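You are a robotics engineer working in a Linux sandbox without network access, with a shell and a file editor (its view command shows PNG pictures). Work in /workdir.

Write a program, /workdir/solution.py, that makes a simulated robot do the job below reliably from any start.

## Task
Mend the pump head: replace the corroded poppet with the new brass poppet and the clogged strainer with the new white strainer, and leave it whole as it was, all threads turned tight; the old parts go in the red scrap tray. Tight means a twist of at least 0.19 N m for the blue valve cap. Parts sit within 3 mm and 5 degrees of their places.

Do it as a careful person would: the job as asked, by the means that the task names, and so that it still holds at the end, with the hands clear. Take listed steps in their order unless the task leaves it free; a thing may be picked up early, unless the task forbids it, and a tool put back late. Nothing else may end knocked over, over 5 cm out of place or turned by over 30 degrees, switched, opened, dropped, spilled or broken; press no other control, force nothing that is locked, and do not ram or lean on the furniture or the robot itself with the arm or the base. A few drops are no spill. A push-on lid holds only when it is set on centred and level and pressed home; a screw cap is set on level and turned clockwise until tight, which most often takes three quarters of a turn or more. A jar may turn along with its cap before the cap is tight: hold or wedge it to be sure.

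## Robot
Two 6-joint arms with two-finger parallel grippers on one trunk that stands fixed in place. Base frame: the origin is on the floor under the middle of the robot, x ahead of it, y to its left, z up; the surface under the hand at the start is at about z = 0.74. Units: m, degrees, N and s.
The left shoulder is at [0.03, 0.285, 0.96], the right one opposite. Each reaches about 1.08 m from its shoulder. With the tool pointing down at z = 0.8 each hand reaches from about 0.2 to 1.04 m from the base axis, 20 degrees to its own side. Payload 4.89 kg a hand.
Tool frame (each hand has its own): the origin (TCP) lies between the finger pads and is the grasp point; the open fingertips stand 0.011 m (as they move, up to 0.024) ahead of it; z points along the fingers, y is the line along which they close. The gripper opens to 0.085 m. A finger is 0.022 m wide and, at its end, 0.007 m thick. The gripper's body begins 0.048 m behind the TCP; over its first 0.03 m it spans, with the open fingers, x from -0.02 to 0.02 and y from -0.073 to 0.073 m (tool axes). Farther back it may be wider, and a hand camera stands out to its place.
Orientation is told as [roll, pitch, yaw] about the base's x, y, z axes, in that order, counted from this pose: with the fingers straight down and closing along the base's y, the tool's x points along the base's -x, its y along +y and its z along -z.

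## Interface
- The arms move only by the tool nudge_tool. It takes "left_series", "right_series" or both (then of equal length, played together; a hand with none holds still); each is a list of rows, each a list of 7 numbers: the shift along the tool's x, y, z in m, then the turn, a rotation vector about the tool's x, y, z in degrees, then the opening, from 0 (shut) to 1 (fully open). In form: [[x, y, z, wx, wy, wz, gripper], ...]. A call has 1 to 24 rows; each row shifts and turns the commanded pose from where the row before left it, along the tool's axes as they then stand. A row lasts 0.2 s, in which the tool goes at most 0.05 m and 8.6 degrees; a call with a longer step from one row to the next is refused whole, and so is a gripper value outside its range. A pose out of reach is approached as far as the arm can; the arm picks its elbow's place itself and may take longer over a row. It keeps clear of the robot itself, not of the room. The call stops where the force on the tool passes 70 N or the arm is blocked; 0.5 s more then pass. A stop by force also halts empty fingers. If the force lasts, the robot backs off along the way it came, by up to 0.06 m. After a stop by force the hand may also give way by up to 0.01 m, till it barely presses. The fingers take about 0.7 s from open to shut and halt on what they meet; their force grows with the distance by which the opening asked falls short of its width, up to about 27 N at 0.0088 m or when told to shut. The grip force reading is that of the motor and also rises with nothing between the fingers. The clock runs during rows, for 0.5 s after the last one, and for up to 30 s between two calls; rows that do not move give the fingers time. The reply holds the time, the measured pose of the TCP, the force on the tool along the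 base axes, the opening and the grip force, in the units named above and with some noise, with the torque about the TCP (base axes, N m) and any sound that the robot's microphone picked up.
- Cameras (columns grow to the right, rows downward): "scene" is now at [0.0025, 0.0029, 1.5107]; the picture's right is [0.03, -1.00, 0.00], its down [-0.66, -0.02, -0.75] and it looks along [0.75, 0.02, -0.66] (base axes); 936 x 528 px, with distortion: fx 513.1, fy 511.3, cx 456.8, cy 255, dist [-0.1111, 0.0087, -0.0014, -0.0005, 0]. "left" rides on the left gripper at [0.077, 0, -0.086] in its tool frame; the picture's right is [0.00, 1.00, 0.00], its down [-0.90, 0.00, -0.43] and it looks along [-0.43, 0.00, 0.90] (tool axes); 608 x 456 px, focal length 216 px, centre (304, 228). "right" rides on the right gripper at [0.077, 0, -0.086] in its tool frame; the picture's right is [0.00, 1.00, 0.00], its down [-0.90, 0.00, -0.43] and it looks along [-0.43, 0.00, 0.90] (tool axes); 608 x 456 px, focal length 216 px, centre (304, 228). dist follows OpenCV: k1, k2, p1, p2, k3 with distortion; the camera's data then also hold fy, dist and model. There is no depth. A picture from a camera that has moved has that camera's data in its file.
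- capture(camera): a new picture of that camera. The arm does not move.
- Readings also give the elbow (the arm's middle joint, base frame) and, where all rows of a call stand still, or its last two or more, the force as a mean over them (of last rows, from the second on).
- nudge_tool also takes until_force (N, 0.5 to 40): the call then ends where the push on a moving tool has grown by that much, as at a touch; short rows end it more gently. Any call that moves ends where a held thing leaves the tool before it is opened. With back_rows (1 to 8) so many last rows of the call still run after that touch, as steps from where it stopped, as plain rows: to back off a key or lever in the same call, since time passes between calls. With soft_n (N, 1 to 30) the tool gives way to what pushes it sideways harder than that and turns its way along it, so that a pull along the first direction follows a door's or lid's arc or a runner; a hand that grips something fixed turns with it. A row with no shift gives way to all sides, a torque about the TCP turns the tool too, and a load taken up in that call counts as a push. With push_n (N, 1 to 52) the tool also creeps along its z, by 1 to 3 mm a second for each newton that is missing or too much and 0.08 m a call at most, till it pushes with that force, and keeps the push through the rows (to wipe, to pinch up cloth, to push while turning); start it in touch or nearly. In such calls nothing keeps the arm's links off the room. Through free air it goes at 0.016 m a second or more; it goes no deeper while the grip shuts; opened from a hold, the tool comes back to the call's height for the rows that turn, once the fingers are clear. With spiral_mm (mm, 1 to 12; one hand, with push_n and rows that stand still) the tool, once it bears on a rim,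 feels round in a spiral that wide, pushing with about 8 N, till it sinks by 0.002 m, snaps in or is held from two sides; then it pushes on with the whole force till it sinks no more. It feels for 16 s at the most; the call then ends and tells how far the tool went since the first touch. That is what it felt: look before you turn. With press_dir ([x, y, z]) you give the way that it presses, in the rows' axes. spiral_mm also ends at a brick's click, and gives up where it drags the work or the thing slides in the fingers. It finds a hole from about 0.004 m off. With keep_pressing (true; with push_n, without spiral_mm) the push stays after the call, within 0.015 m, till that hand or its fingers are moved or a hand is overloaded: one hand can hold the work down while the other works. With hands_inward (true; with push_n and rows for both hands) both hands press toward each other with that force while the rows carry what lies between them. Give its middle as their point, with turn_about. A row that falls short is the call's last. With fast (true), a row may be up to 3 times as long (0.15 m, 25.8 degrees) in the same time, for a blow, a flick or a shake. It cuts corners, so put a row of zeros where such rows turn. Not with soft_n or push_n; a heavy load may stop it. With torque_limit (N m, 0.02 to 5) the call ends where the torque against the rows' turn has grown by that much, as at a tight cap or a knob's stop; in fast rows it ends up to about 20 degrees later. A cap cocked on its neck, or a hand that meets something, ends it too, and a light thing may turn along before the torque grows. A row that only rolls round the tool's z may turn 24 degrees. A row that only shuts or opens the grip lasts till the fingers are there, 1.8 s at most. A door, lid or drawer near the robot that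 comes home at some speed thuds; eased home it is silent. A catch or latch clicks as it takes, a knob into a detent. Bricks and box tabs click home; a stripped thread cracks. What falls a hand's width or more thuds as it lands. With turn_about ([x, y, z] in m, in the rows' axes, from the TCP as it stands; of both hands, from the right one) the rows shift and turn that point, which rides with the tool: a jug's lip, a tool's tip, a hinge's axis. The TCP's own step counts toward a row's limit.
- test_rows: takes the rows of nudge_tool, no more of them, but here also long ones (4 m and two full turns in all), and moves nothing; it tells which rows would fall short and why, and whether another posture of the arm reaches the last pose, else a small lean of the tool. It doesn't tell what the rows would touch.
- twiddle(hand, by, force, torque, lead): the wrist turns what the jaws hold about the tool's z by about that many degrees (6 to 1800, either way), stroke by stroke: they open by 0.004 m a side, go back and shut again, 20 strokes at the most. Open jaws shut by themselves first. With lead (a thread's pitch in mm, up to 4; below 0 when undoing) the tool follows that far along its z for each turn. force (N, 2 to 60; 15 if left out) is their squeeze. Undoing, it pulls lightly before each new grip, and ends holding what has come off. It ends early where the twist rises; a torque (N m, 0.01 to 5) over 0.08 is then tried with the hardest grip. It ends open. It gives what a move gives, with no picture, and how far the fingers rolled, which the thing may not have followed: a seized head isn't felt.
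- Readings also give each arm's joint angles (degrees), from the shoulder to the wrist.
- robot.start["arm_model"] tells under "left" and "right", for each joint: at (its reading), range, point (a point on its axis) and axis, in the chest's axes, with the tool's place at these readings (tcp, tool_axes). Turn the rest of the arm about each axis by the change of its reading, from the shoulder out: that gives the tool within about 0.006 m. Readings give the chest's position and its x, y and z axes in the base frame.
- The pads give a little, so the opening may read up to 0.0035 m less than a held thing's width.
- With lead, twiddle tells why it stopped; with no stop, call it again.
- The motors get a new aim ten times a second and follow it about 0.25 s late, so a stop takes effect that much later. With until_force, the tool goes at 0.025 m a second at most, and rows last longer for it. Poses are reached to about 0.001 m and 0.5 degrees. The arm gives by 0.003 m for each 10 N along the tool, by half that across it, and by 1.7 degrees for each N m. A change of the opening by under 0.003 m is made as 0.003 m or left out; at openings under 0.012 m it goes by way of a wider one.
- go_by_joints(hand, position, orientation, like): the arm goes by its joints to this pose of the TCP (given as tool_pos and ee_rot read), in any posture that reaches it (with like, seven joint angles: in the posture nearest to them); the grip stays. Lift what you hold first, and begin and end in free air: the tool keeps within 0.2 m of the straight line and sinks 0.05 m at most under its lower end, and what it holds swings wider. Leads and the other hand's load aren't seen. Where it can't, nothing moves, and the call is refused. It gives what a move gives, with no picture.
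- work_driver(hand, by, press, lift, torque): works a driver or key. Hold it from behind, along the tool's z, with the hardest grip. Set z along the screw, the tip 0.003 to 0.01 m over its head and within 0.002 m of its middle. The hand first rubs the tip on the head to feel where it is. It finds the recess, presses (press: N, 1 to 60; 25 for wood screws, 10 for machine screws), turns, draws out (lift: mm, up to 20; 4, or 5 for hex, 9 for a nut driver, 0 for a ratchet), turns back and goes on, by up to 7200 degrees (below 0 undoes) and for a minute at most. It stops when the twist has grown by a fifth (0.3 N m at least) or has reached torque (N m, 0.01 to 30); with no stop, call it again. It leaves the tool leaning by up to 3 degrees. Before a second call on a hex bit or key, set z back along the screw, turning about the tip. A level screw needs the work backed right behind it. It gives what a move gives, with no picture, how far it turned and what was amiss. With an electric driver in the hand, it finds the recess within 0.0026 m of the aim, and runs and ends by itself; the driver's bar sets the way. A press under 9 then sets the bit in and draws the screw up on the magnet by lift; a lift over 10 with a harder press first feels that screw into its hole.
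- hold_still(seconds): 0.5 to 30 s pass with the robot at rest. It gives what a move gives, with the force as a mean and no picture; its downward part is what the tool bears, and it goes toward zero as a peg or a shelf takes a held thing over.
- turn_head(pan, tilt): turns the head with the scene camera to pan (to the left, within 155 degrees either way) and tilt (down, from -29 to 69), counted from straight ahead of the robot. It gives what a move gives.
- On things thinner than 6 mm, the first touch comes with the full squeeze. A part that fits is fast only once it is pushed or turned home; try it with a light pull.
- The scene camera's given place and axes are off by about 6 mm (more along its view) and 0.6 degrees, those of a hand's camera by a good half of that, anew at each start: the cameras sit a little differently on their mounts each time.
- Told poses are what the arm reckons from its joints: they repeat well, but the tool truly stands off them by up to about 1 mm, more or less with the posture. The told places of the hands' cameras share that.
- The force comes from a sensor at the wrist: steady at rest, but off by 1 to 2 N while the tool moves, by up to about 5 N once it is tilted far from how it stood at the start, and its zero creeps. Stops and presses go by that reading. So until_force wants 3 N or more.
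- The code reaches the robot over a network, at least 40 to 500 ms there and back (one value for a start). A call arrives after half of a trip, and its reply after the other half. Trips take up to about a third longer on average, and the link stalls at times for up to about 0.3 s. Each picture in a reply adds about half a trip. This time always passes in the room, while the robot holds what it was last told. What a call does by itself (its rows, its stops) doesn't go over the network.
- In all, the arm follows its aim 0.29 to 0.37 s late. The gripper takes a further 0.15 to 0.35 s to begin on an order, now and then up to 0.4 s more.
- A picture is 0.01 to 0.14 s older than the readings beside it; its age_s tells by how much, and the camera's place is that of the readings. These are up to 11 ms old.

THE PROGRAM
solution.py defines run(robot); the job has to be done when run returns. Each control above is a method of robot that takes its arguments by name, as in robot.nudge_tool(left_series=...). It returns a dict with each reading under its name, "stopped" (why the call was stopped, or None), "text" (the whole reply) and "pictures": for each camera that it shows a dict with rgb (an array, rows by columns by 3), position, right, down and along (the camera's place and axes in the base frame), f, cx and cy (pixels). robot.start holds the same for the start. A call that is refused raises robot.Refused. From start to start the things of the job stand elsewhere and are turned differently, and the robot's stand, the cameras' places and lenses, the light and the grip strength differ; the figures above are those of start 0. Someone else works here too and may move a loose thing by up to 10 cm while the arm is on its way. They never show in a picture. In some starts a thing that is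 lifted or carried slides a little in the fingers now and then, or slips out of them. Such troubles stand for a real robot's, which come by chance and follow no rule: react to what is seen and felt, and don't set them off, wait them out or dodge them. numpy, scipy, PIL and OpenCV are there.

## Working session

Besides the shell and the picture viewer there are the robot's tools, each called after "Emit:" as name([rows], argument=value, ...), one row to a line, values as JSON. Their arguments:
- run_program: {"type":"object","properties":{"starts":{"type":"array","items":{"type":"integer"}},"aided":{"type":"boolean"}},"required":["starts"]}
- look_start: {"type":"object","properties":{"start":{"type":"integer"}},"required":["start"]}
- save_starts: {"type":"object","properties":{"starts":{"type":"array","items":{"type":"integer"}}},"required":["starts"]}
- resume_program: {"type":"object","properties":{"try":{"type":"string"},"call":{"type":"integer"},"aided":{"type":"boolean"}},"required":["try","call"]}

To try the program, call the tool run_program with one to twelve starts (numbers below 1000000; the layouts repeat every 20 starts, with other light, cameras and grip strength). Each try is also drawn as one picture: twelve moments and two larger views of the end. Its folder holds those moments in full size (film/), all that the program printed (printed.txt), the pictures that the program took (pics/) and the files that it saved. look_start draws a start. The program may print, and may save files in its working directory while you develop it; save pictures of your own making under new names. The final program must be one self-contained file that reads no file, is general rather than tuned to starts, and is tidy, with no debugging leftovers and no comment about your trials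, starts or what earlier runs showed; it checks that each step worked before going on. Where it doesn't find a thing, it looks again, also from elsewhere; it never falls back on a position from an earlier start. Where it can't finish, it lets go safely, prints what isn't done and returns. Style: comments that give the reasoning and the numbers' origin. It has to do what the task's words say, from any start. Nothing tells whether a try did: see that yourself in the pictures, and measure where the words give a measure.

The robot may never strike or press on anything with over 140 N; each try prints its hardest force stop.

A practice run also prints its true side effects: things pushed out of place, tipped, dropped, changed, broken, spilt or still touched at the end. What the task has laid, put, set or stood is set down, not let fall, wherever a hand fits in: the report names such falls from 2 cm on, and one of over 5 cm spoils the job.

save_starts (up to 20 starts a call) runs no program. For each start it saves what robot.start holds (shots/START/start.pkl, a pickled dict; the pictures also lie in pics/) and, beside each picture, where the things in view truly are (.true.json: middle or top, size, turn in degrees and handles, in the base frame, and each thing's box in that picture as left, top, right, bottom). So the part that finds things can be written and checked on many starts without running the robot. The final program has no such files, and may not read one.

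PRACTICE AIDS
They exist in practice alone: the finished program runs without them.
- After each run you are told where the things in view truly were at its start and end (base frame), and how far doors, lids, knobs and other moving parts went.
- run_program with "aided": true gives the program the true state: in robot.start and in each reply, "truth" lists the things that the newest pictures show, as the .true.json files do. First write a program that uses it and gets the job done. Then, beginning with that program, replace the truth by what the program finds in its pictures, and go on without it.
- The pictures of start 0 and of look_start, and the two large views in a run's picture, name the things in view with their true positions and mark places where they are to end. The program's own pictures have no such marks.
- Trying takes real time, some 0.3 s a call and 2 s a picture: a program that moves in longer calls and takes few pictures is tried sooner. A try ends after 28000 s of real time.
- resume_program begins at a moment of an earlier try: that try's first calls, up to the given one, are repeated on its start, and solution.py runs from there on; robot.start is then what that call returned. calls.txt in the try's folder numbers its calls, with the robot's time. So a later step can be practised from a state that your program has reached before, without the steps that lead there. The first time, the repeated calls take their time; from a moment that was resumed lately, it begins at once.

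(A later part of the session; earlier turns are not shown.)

```bash
cd /workdir; grep -v -e "joints allow" -e '^left' runs/007_start0/printed.txt | cut -c1-250 | head -62
```

```text
twiddle t 459.0 right [0.8402, 0.0008, 0.8935] [0.4, -0.2, -130.0] F [-0.2, -0.2, 0.1] T [0.02, -0.01, 0.0] op 0.0716 0.0 stop None []
    ['fingers rolled: 1030.0', 'strokes: 7']
    TRUTH blue valve cap [0.84, 0.0, 0.881] [0.058, 0.058, 0.049] 108.0 0 [0.856, 0.905]
twiddle t 483.2 right [0.8401, 0.0007, 0.8936] [-0.4, 0.0, 63.3] F [-0.5, -0.1, 0.1] T [0.02, -0.07, 0.01] op 0.0712 0.0 stop the twist at the wrist rose to the torque asked for []
    ['fingers rolled: 38.0', 'strokes: 2', 'stopped: the twist at the wrist rose to the torque asked for']
    TRUTH blue valve cap [0.84, 0.0, 0.881] [0.058, 0.058, 0.049] 61.0 0 [0.856, 0.905]
t: 483.2
right_tool_pos: [0.8401, 0.0007, 0.8936]
right_ee_rot: [-0.4, 0.0, 63.3]
right_contact_force: [-0.5, -0.1, 0.1]
right_mean force: [-0.33, 0.05, -0.13]
right_torque: [0.02, -0.07, 0.01]
right_opening: 0.0712
right_grasp_force: 0.0
right_joint angles: [19.7, 64.4, 0.0, 26.8, 91.5, 90.3, -43.6]
right_elbow: [0.418, -0.284, 1.144]
chest position: [0.0, 0.0, 0.9601]
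chest axes: [[1.0, 0.0, 0.0], [0.0, 1.0, 0.0], [0.0, 0.0, 1.0]]
head pan, tilt: [1.9, 41.2]
fingers rolled: 38.0
strokes: 2
stopped: the twist at the wrist rose to the torque asked for
grip t 485.9 right [0.8401, 0.0007, 0.8938] [-0.4, 0.0, 63.3] F [-0.5, 0.0, 0.1] T [0.01, -0.07, 0.01] op 0.058 26.8 stop None []
turn t 487.8 right [0.8401, 0.0007, 0.8938] [-0.5, 0.0, 62.0] F [-0.8, 0.0, 0.1] T [-0.05, -0.1, 0.3] op 0.058 26.9 stop None []
    TRUTH blue valve cap [0.84, 0.0, 0.881] [0.058, 0.058, 0.049] 60.0 0 [0.856, 0.905]
turn t 490.0 right [0.8401, 0.0008, 0.8938] [-0.5, 0.1, 60.3] F [0.4, 0.1, -0.1] T [0.02, 0.0, 0.44] op 0.058 26.8 stop None []
    TRUTH blue valve cap [0.84, 0.0, 0.881] [0.058, 0.058, 0.049] 58.0 0 [0.856, 0.905]
grip t 491.8 right [0.8401, 0.0007, 0.8935] [-0.5, 0.1, 59.6] F [-0.1, -0.3, -0.2] T [0.04, -0.02, 0.01] op 0.0853 0.1 stop None []
move t 493.1 right [0.8402, -0.0001, 0.9532] [-0.5, 0.1, 59.6] F [0.1, 0.1, -0.8] T [0.0, 0.03, 0.01] op 0.0853 0.0 stop None []
move t 496.1 right [0.8, 0.0005, 0.9603] [-0.1, -0.1, 0.1] F [0.1, -0.1, 0.1] T [0.02, 0.03, 0.0] op 0.0853 0.1 stop None []
0 0.0002 [0.8, 0.0005, 0.9602] [-0.1, -0.1, 0.1] [20.6, 55.1, 0.0, 35.0, 90.2, 90.1, 20.5]
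0 0.0002 [0.8, 0.0005, 0.9603] [-0.1, -0.1, 0.1] [20.6, 55.1, 0.0, 35.0, 90.2, 90.1, 20.5]
0 0.0002 [0.799, 0.0005, 0.9603] [-0.1, -0.1, 0.1] [20.6, 54.9, 0.0, 35.5, 90.4, 90.1, 20.5]
0 0.0002 [0.799, 0.0005, 0.9602] [-0.1, -0.1, 0.1] [20.6, 54.9, 0.0, 35.4, 90.3, 90.1, 20.5]
0 0.0002 [0.799, 0.0005, 0.9603] [-0.1, -0.1, 0.1] [20.6, 54.9, 0.0, 35.4, 90.3, 90.1, 20.5]
0 -0.0002 [0.799, 0.0005, 0.9602] [-0.1, -0.1, 0.1] [20.6, 54.9, 0.0, 35.4, 90.3, 90.1, 20.5]
0 -0.0002 [0.799, 0.0005, 0.9603] [-0.1, -0.1, 0.1] [20.6, 54.9, 0.0, 35.4, 90.3, 90.1, 20.5]
0 -0.0002 [0.799, 0.0005, 0.9603] [-0.1, -0.1, 0.1] [20.6, 54.9, 0.0, 35.4, 90.3, 90.1, 20.5]
0 -0.0002 [0.799, 0.0005, 0.9603] [-0.1, -0.1, 0.1] [20.6, 54.9, 0.0, 35.4, 90.3, 90.1, 20.5]
0 -0.0002 [0.7998, 0.0004, 0.9603] [-0.1, -0.1, 0.1] [20.6, 55.1, 0.0, 35.0, 90.2, 90.1, 20.5]
0 0.002 [0.7981, 0.0005, 0.9606] [-0.1, -0.1, 0.1] [20.6, 54.7, 0.0, 35.9, 90.6, 90.1, 20.5]
0 -0.002 [0.8, 0.0004, 0.9602] [-0.1, 0.0, 0.1] [20.6, 55.1, 0.0, 35.0, 90.1, 90.1, 20.5]
0 0 [0.8, 0.0004, 0.9603] [-0.1, -0.1, 0.1] [20.6, 55.1, 0.0, 35.0, 90.1, 90.1, 20.5]
1 0.0002 [0.8, 0.0004, 0.9602] [-0.1, -0.1, 0.1] [20.6, 55.1, 0.0, 35.0, 90.1, 90.1, 20.5]
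1 0.0002 [0.8, 0.0004, 0.9603] [-0.1, -0.1, 0.1] [20.6, 55.1, 0.0, 35.0, 90.1, 90.1, 20.5]
1 0.0002 [0.8, 0.0004, 0.9603] [-0.1, -0.1, 0.1] [20.6, 55.1, 0.0, 35.0, 90.1, 90.1, 20.5]
1 0.0002 [0.8001, 0.0013, 0.9606] [-0.1, -0.1, 0.1] [20.6, 55.2, 0.0, 34.8, 90.0, 90.1, 20.5]
1 0.0002 [0.8001, 0.0013, 0.9607] [-0.1, -0.1, 0.1] [20.6, 55.2, 0.0, 34.8, 90.0, 90.1, 20.5]
1 -0.0002 [0.8001, 0.0013, 0.9606] [-0.1, -0.1, 0.1] [20.6, 55.2, 0.0, 34.8, 90.0, 90.1, 20.5]
1 -0.0002 [0.8001, 0.0013, 0.9606] [-0.1, -0.1, 0.1] [20.6, 55.2, 0.0, 34.8, 90.0, 90.1, 20.5]
1 -0.0002 [0.8001, 0.0005, 0.9605] [-0.1, -0.1, 0.1] [20.6, 55.1, 0.0, 35.0, 90.1, 90.1, 20.5]
1 -0.0002 [0.8001, 0.0005, 0.9606] [-0.1, -0.1, 0.1] [20.6, 55.1, 0.0, 35.0, 90.1, 90.1, 20.5]
1 -0.0002 [0.8001, 0.0005, 0.9606] [-0.1, -0.1, 0.1] [20.6, 55.1, 0.0, 35.0, 90.1, 90.1, 20.5]
1 0.002 [0.8001, 0.0024, 0.9605] [-0.1, -0.1, 0.1] [20.7, 55.3, 0.0, 34.6, 89.9, 90.1, 20.6]
1 -0.002 [0.8001, 0.0005, 0.9604] [-0.1, -0.1, 0.1] [20.6, 55.1, 0.0, 35.0, 90.1, 90.1, 20.5]
1 0 [0.8001, 0.0005, 0.9603] [-0.1, -0.1, 0.1] [20.6, 55.1, 0.0, 35.0, 90.1, 90.1, 20.5]
2 0.0002 [0.8001, 0.0005, 0.9603] [-0.1, -0.1, 0.1] [20.6, 55.1, 0.0, 35.0, 90.1, 90.1, 20.5]
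2 0.0002 [0.8001, 0.0005, 0.9603] [-0.1, -0.1, 0.1] [20.6, 55.1, 0.0, 35.0, 90.1, 90.1, 20.5]
2 0.0002 [0.8001, 0.0005, 0.9603] [-0.1, -0.1, 0.1] [20.6, 55.1, 0.0, 35.0, 90.1, 90.1, 20.5]
2 0.0002 [0.8001, 0.0005, 0.9603] [-0.1, -0.1, 0.1] [20.6, 55.1, 0.0, 35.0, 90.1, 90.1, 20.5]
2 0.0002 [0.8002, 0.0007, 0.9593] [-0.1, -0.1, 0.1] [20.6, 55.1, 0.0, 35.2, 90.3, 90.1, 20.5]
2 -0.0002 [0.8002, 0.0007, 0.9594] [-0.1, -0.1, 0.1] [20.6, 55.1, 0.0, 35.2, 90.3, 90.1, 20.5]
```

```bash
cd /workdir; df -h . | tail -1; cat > dev/geo.py <<'EOF'
import numpy as np, pickle, cv2, json
from scipy.spatial.transform import Rotation as Rot
R0=np.diag([-1.,1,-1])
def ori(rpy): return Rot.from_euler('xyz',rpy,degrees=True).as_matrix()@R0
def K(p): return np.array([[p['f'],0,p['cx']],[0,p.get('fy',p['f']),p['cy']],[0,0,1.]])
def back(p,uv,z):
    n=cv2.undistortPoints(np.array(uv,float).reshape(-1,1,2),K(p),np.array(p.get('dist',[0.]*5),float)).reshape(-1,2)
    d=n[:,:1]*np.array(p['right'])+n[:,1:]*np.array(p['down'])+np.array(p['along'])
    return np.array(p['position'])+d*((z-p['position'][2])/d[:,2:])
def proj(p,P):
    A=np.array([p['right'],p['down'],p['along']]); q=(np.array(P,float).reshape(-1,3)-p['position'])@A.T
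    return cv2.projectPoints(q,np.zeros(3),np.zeros(3),K(p),np.array(p.get('dist',[0.]*5),float))[0].reshape(-1,2)
EOF
python3 - <<'EOF'
import sys; sys.path.insert(0,'dev')
from geo import *
from PIL import Image
W=Image.new('RGB',(608*3//1,200*7))
for i in range(20):
    d=pickle.load(open(f'shots/{i}/start.pkl','rb'))
    s=''
    for h in ('left','right'):
        p=d['pictures'][h]; R=ori(d[h+'_ee_rot'])
        s+=f" {h} {np.round(R.T@(p['position']-d[h+'_tool_pos']),4)} {np.round(R.T@p['along'],3)} f {p['f']} {p['cx']} {p['cy']} {p.get('dist')} {p['rgb'].shape[:2]} op {d[h+'_opening']}"
    p=d['pictures']['scene']
    print(i,s, p['f'],p['rgb'].shape[:2],d['head pan, tilt'])
    W.paste(Image.fromarray(d['pictures']['right' if i%2 else 'left']['rgb'][256:]),((i%3)*608,(i//3)*200))
W.save('/tmp/a.png')
EOF
```

```text
/dev/vda        252G  1.5G   80G   2% /
0  left [ 0.0769 -0.0004 -0.0868] [-0.43  -0.     0.903] f 216.4 304.0 228.0 None (456, 608) op 0.0853 right [ 0.0771  0.0002 -0.0864] [-0.431  0.001  0.902] f 216.4 304.0 228.0 None (456, 608) op 0.0853 513.1 (528, 936) [1.9, 41.2]
1  left [ 0.0773  0.0001 -0.0866] [-0.431 -0.001  0.902] f 216.4 304.0 228.0 None (456, 608) op 0.0851 right [ 0.0764  0.0001 -0.0866] [-0.431  0.     0.902] f 216.4 304.0 228.0 None (456, 608) op 0.0851 491.2 (528, 936) [4.1, 39.8]
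2  left [ 0.0765  0.0004 -0.0864] [-0.431  0.     0.902] f 216.4 304.0 228.0 None (456, 608) op 0.0853 right [ 0.0774 -0.0003 -0.0863] [-0.43   0.     0.902] f 216.4 304.0 228.0 None (456, 608) op 0.0853 530.3 (528, 936) [1.6, 40.0]
3  left [ 0.077   0.0006 -0.0866] [-0.432  0.001  0.902] f 216.4 304.0 228.0 None (456, 608) op 0.0853 right [ 0.077  -0.0006 -0.0863] [-0.431  0.001  0.902] f 216.4 304.0 228.0 None (456, 608) op 0.0853 499.7 (528, 936) [2.2, 40.8]
4  left [ 0.0771  0.0008 -0.0867] [-0.431  0.     0.902] f 216.4 304.0 228.0 None (456, 608) op 0.0851 right [ 0.077  -0.0002 -0.0864] [-0.431  0.001  0.902] f 216.4 304.0 228.0 None (456, 608) op 0.0851 479.5 (528, 936) [-11.6, 40.9]
5  left [ 0.0762 -0.0001 -0.0865] [-0.431 -0.     0.903] f 216.4 304.0 228.0 None (456, 608) op 0.0852 right [ 0.0777  0.0003 -0.0863] [-0.431 -0.     0.903] f 216.4 304.0 228.0 None (456, 608) op 0.0852 452.9 (528, 936) [-5.1, 42.8]
6  left [ 0.0776  0.0007 -0.0865] [-0.431 -0.     0.902] f 216.4 304.0 228.0 None (456, 608) op 0.0852 right [ 0.0761 -0.0002 -0.0864] [-0.431  0.001  0.902] f 216.4 304.0 228.0 None (456, 608) op 0.0852 470.7 (528, 936) [-0.5, 41.1]
7  left [ 0.0771  0.0005 -0.0867] [-0.431  0.     0.902] f 216.4 304.0 228.0 None (456, 608) op 0.0851 right [ 0.0765 -0.0006 -0.0862] [-0.432  0.001  0.902] f 216.4 304.0 228.0 None (456, 608) op 0.0851 511.2 (528, 936) [-2.1, 41.5]
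8  left [ 0.0767  0.0004 -0.0863] [-0.43  -0.002  0.903] f 216.4 304.0 228.0 None (456, 608) op 0.0853 right [ 0.0771 -0.0002 -0.0863] [-0.431 -0.001  0.902] f 216.4 304.0 228.0 None (456, 608) op 0.0853 532.8 (528, 936) [0.0, 39.1]
9  left [ 0.0768 -0.0006 -0.0865] [-0.431 -0.002  0.902] f 216.4 304.0 228.0 None (456, 608) op 0.0853 right [ 0.0765  0.0004 -0.0865] [-0.43  -0.001  0.903] f 216.4 304.0 228.0 None (456, 608) op 0.0853 451.9 (528, 936) [-1.3, 41.2]
10  left [ 0.0763  0.     -0.0866] [-0.43  -0.002  0.903] f 216.4 304.0 228.0 None (456, 608) op 0.0851 right [ 0.0774 -0.0005 -0.0866] [-0.429 -0.002  0.903] f 216.4 304.0 228.0 None (456, 608) op 0.0851 505.3 (528, 936) [1.3, 42.3]
11  left [ 0.0772 -0.0003 -0.0864] [-0.431 -0.     0.902] f 216.4 304.0 228.0 None (456, 608) op 0.0852 right [ 0.0762  0.0005 -0.0864] [-0.431  0.001  0.902] f 216.4 304.0 228.0 None (456, 608) op 0.0852 498.8 (528, 936) [-1.4, 40.2]
12  left [ 0.0763  0.0006 -0.0866] [-0.431 -0.     0.902] f 216.4 304.0 228.0 None (456, 608) op 0.0853 right [ 0.0772 -0.0007 -0.0866] [-0.431 -0.001  0.902] f 216.4 304.0 228.0 None (456, 608) op 0.0853 468.3 (528, 936) [-7.5, 41.4]
13  left [ 0.0761 -0.0003 -0.0867] [-0.432  0.001  0.902] f 216.4 304.0 228.0 None (456, 608) op 0.0851 right [ 0.0775  0.0003 -0.0865] [-0.432  0.001  0.902] f 216.4 304.0 228.0 None (456, 608) op 0.0851 488.8 (528, 936) [-5.7, 41.7]
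14  left [ 0.0773  0.0002 -0.086 ] [-0.432  0.001  0.902] f 216.4 304.0 228.0 None (456, 608) op 0.0853 right [ 0.0766 -0.0002 -0.0866] [-0.432  0.001  0.902] f 216.4 304.0 228.0 None (456, 608) op 0.0853 510.4 (528, 936) [-3.2, 40.9]
15  left [ 0.0767  0.0006 -0.0867] [-0.43   0.     0.903] f 216.4 304.0 228.0 None (456, 608) op 0.0853 right [ 0.0768 -0.0005 -0.0865] [-0.43   0.     0.903] f 216.4 304.0 228.0 None (456, 608) op 0.0853 489.2 (528, 936) [-2.0, 41.7]
16  left [ 0.0764  0.0001 -0.0866] [-0.429 -0.001  0.903] f 216.4 304.0 228.0 None (456, 608) op 0.0851 right [ 0.0773  0.0003 -0.0864] [-0.429 -0.001  0.903] f 216.4 304.0 228.0 None (456, 608) op 0.0851 495.5 (528, 936) [-2.4, 39.7]
17  left [ 0.0766 -0.0006 -0.0866] [-0.429  0.003  0.903] f 216.4 304.0 228.0 None (456, 608) op 0.0851 right [ 0.0769  0.0005 -0.0865] [-0.429  0.002  0.903] f 216.4 304.0 228.0 None (456, 608) op 0.0851 482.5 (528, 936) [-4.7, 41.1]
18  left [ 0.0763  0.0004 -0.0865] [-0.429  0.001  0.903] f 216.4 304.0 228.0 None (456, 608) op 0.0853 right [ 0.0769 -0.0006 -0.0864] [-0.428  0.001  0.904] f 216.4 304.0 228.0 None (456, 608) op 0.0853 440.5 (528, 936) [-8.2, 39.9]
19  left [ 0.0774  0.0007 -0.0866] [-0.43   0.     0.903] f 216.4 304.0 228.0 None (456, 608) op 0.0853 right [ 0.0763 -0.0003 -0.0864] [-0.431  0.     0.903] f 216.4 304.0 228.0 None (456, 608) op 0.0853 457.0 (528, 936) [-10.1, 42.0]
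```

View /tmp/a.png

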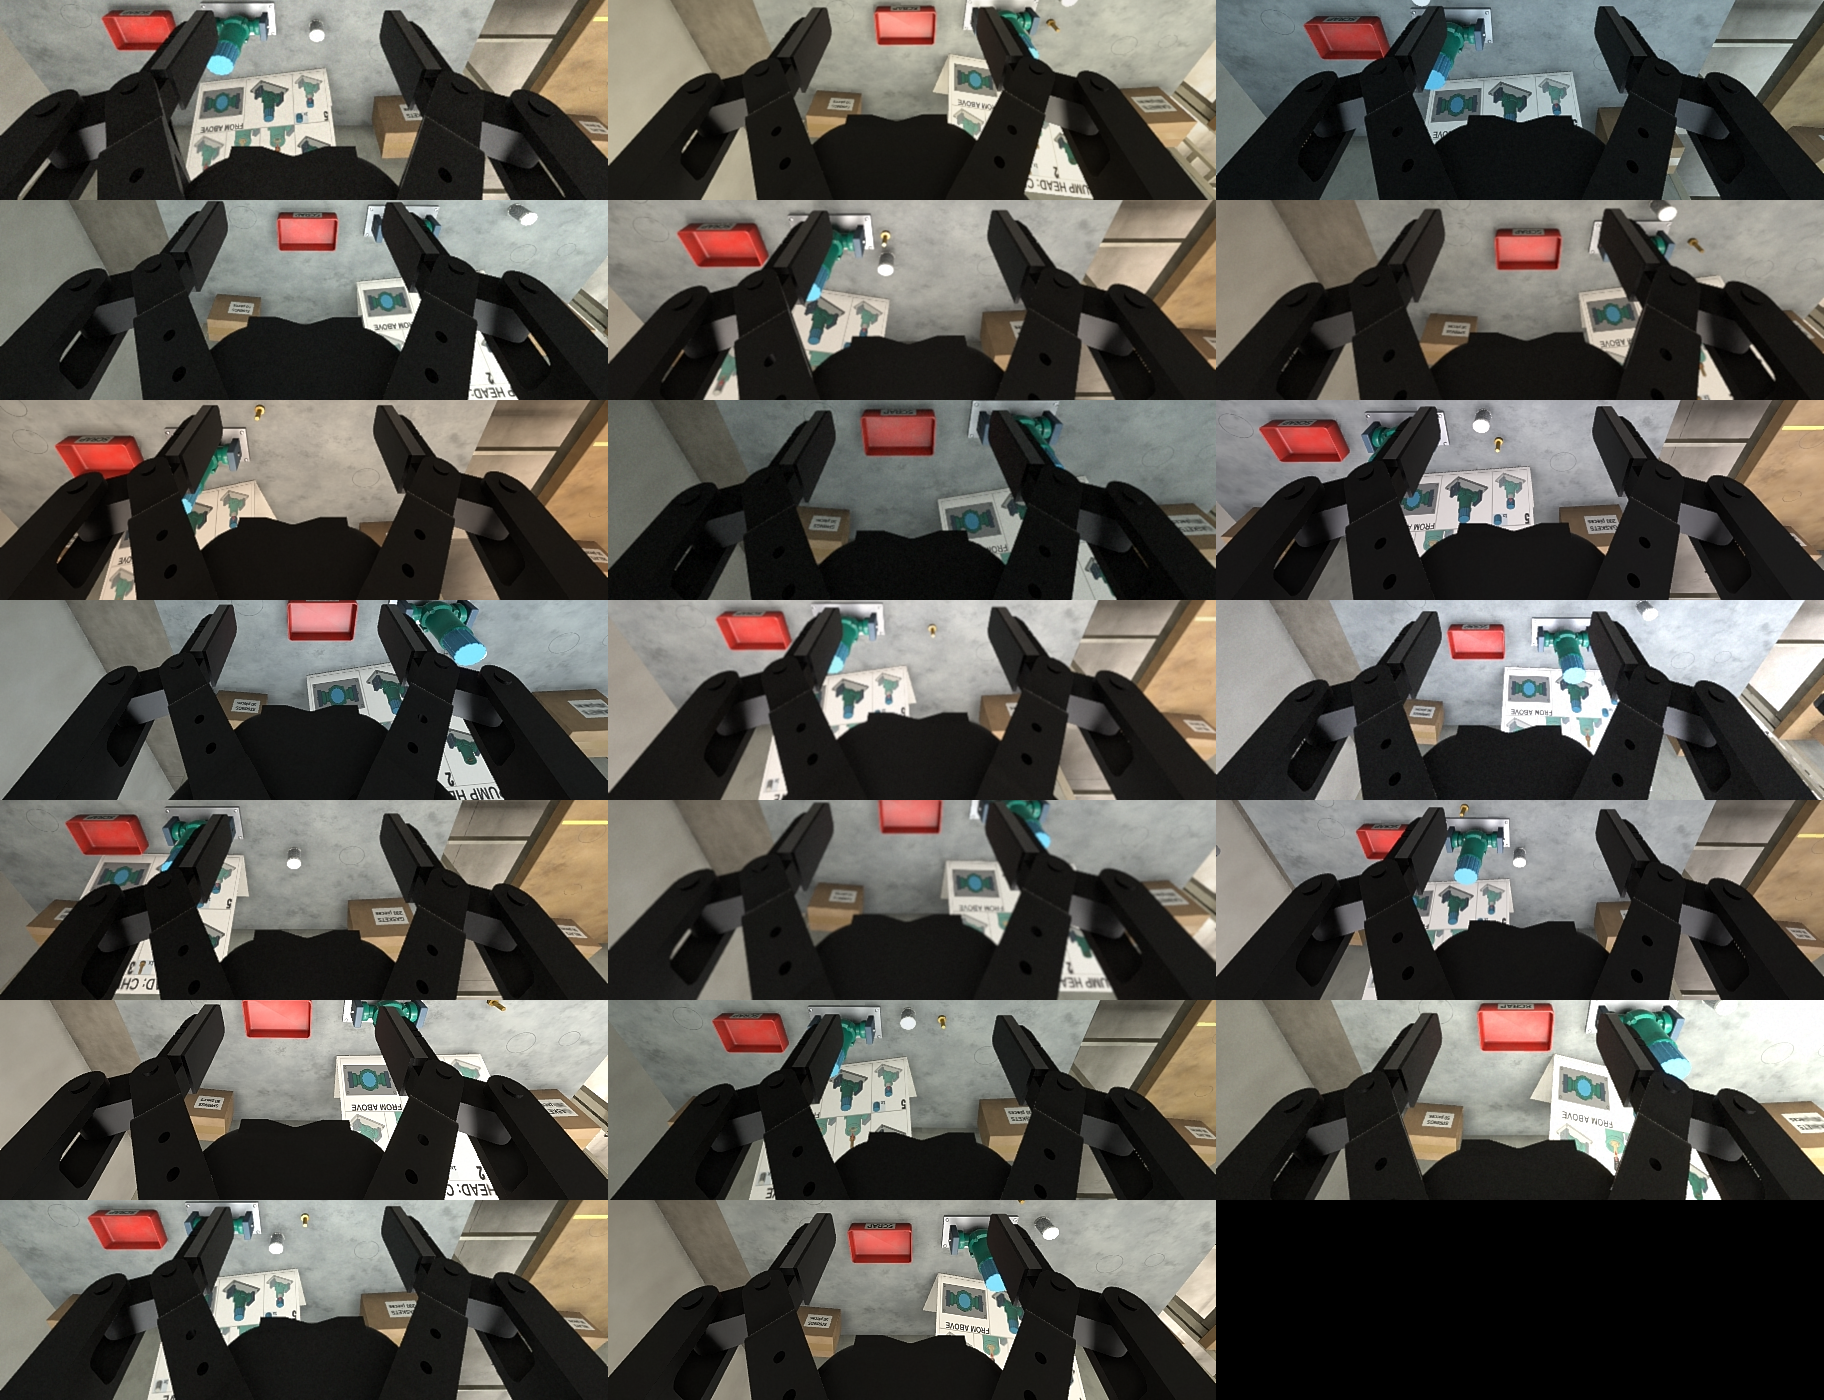

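```bash
cd /workdir; python3 - <<'EOF'
import sys,glob; sys.path.insert(0,'dev')
from geo import *
for f in sorted(glob.glob('runs/00[2-5]*/*.pkl')):
    d=pickle.load(open(f,'rb'))
    if 'right' not in d['pictures']: continue
    p=d['pictures']['right']; R=ori(d['right_ee_rot'])
    print(f,np.round(R.T@(p['position']-d['right_tool_pos']),4),np.round(R.T@p['along'],4),p['age_s'])
d=pickle.load(open('runs/005_start0/g.pkl','rb')); p=d['pictures']['right']
cv2.imwrite('/tmp/a.png',cv2.resize(p['rgb'][130:330,190:420,::-1],None,fx=5,fy=5,interpolation=cv2.INTER_CUBIC))
print(d.keys())
d=pickle.load(open('shots/0/start.pkl','rb'))
print(back(d['pictures']['scene'],[[127,345],[821,361],[248,160],[705,158]],0.74))
d=pickle.load(open('shots/2/start.pkl','rb'))
print(back(d['pictures']['scene'],[[61,336],[751,353]],0.74))
EOF
```

```text
Traceback (most recent call last):
  File "<stdin>", line 6, in <module>
KeyError: 'right_ee_rot'
```

View /tmp/a.png

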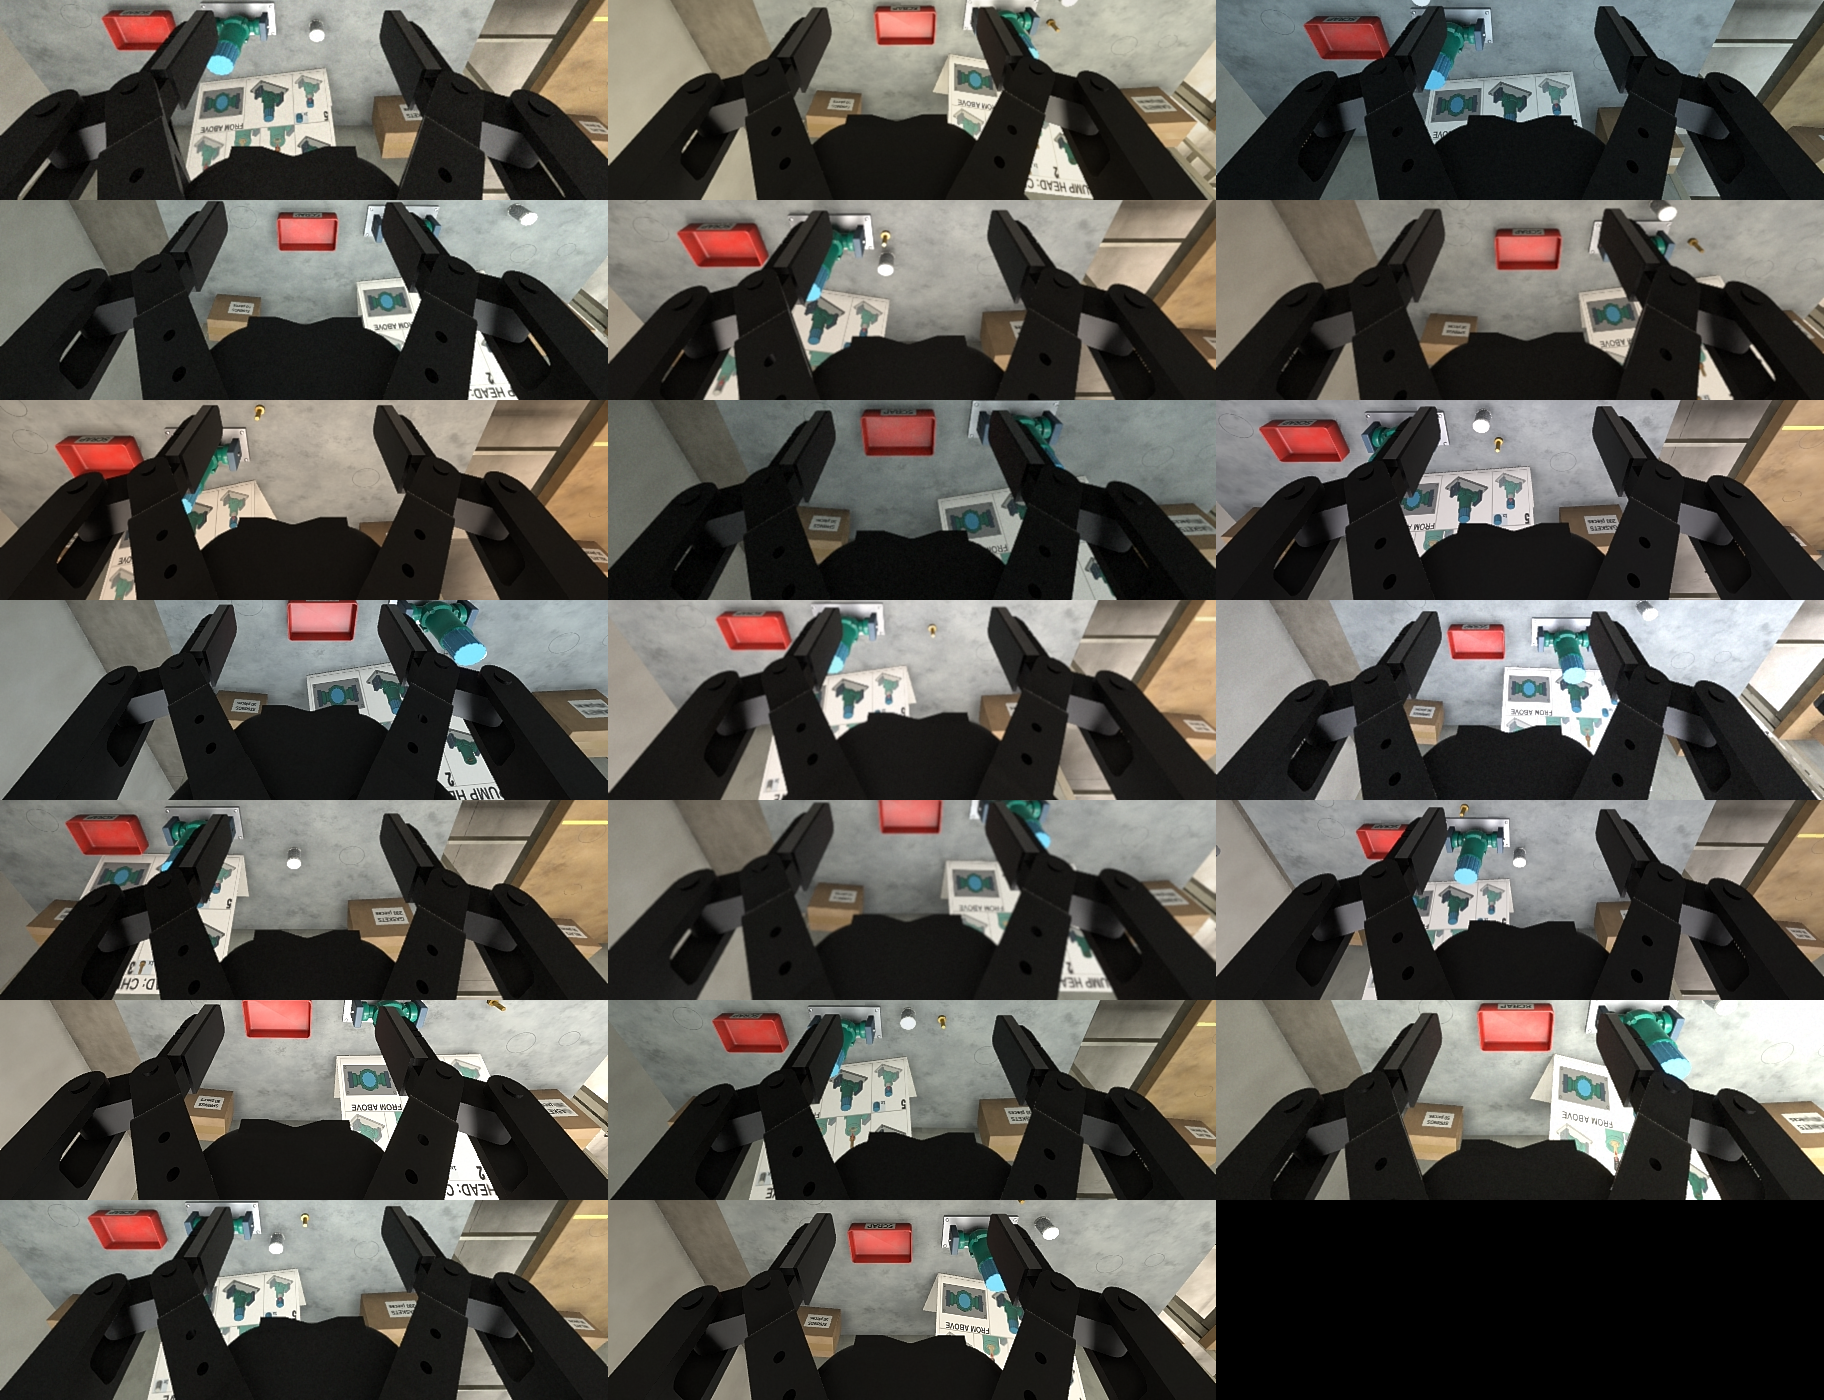

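```bash
cd /workdir; python3 - <<'EOF'
import sys,glob; sys.path.insert(0,'dev')
from geo import *
d=pickle.load(open('runs/005_start0/g.pkl','rb')); p=d['pictures']['right']
print(d.keys(), d['text'], {k:v for k,v in p.items() if k!='rgb'})
cv2.imwrite('/tmp/b.png',cv2.resize(p['rgb'][130:330,190:420,::-1],None,fx=4,fy=4,interpolation=cv2.INTER_CUBIC))
R=np.array([p['right'],p['down'],p['along']]).T
Rc=np.array([[0,1,0],[-.9022,0,-.4313],[-.4313,0,.9022]]).T
Rt=R@Rc.T; print(Rot.from_matrix(Rt@R0.T).as_euler('xyz',degrees=True), p['position']-Rt@[0.077,0,-0.0864])
d=pickle.load(open('shots/0/start.pkl','rb'))
print(back(d['pictures']['scene'],[[127,345],[821,361],[248,160],[705,158]],0.74))
d=pickle.load(open('shots/2/start.pkl','rb'))
print(back(d['pictures']['scene'],[[61,336],[751,353]],0.74))
EOF
```

```text
dict_keys(['stopped', 'text', 'taken', 'truth', 'pictures']) taken {'position': array([7.637e-01, 5.000e-04, 9.767e-01]), 'right': array([-0.0032,  1.    ,  0.0033]), 'down': array([0.9043, 0.0015, 0.4271]), 'along': array([ 0.427 ,  0.0044, -0.9043]), 'f': 216.4, 'cx': 304.0, 'cy': 228.0, 'age_s': 0.113}
[0.19016474 0.27126451 0.18525656] [0.84028845 0.00103741 0.88993264]
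[[ 0.58829427  0.67613219  0.74      ]
 [ 0.58914544 -0.6888369   0.74      ]
 [ 1.29196156  0.66565794  0.74      ]
 [ 1.35279222 -0.70632565  0.74      ]]
[[ 0.64215856  0.82668443  0.74      ]
 [ 0.64572757 -0.54452324  0.74      ]]
```

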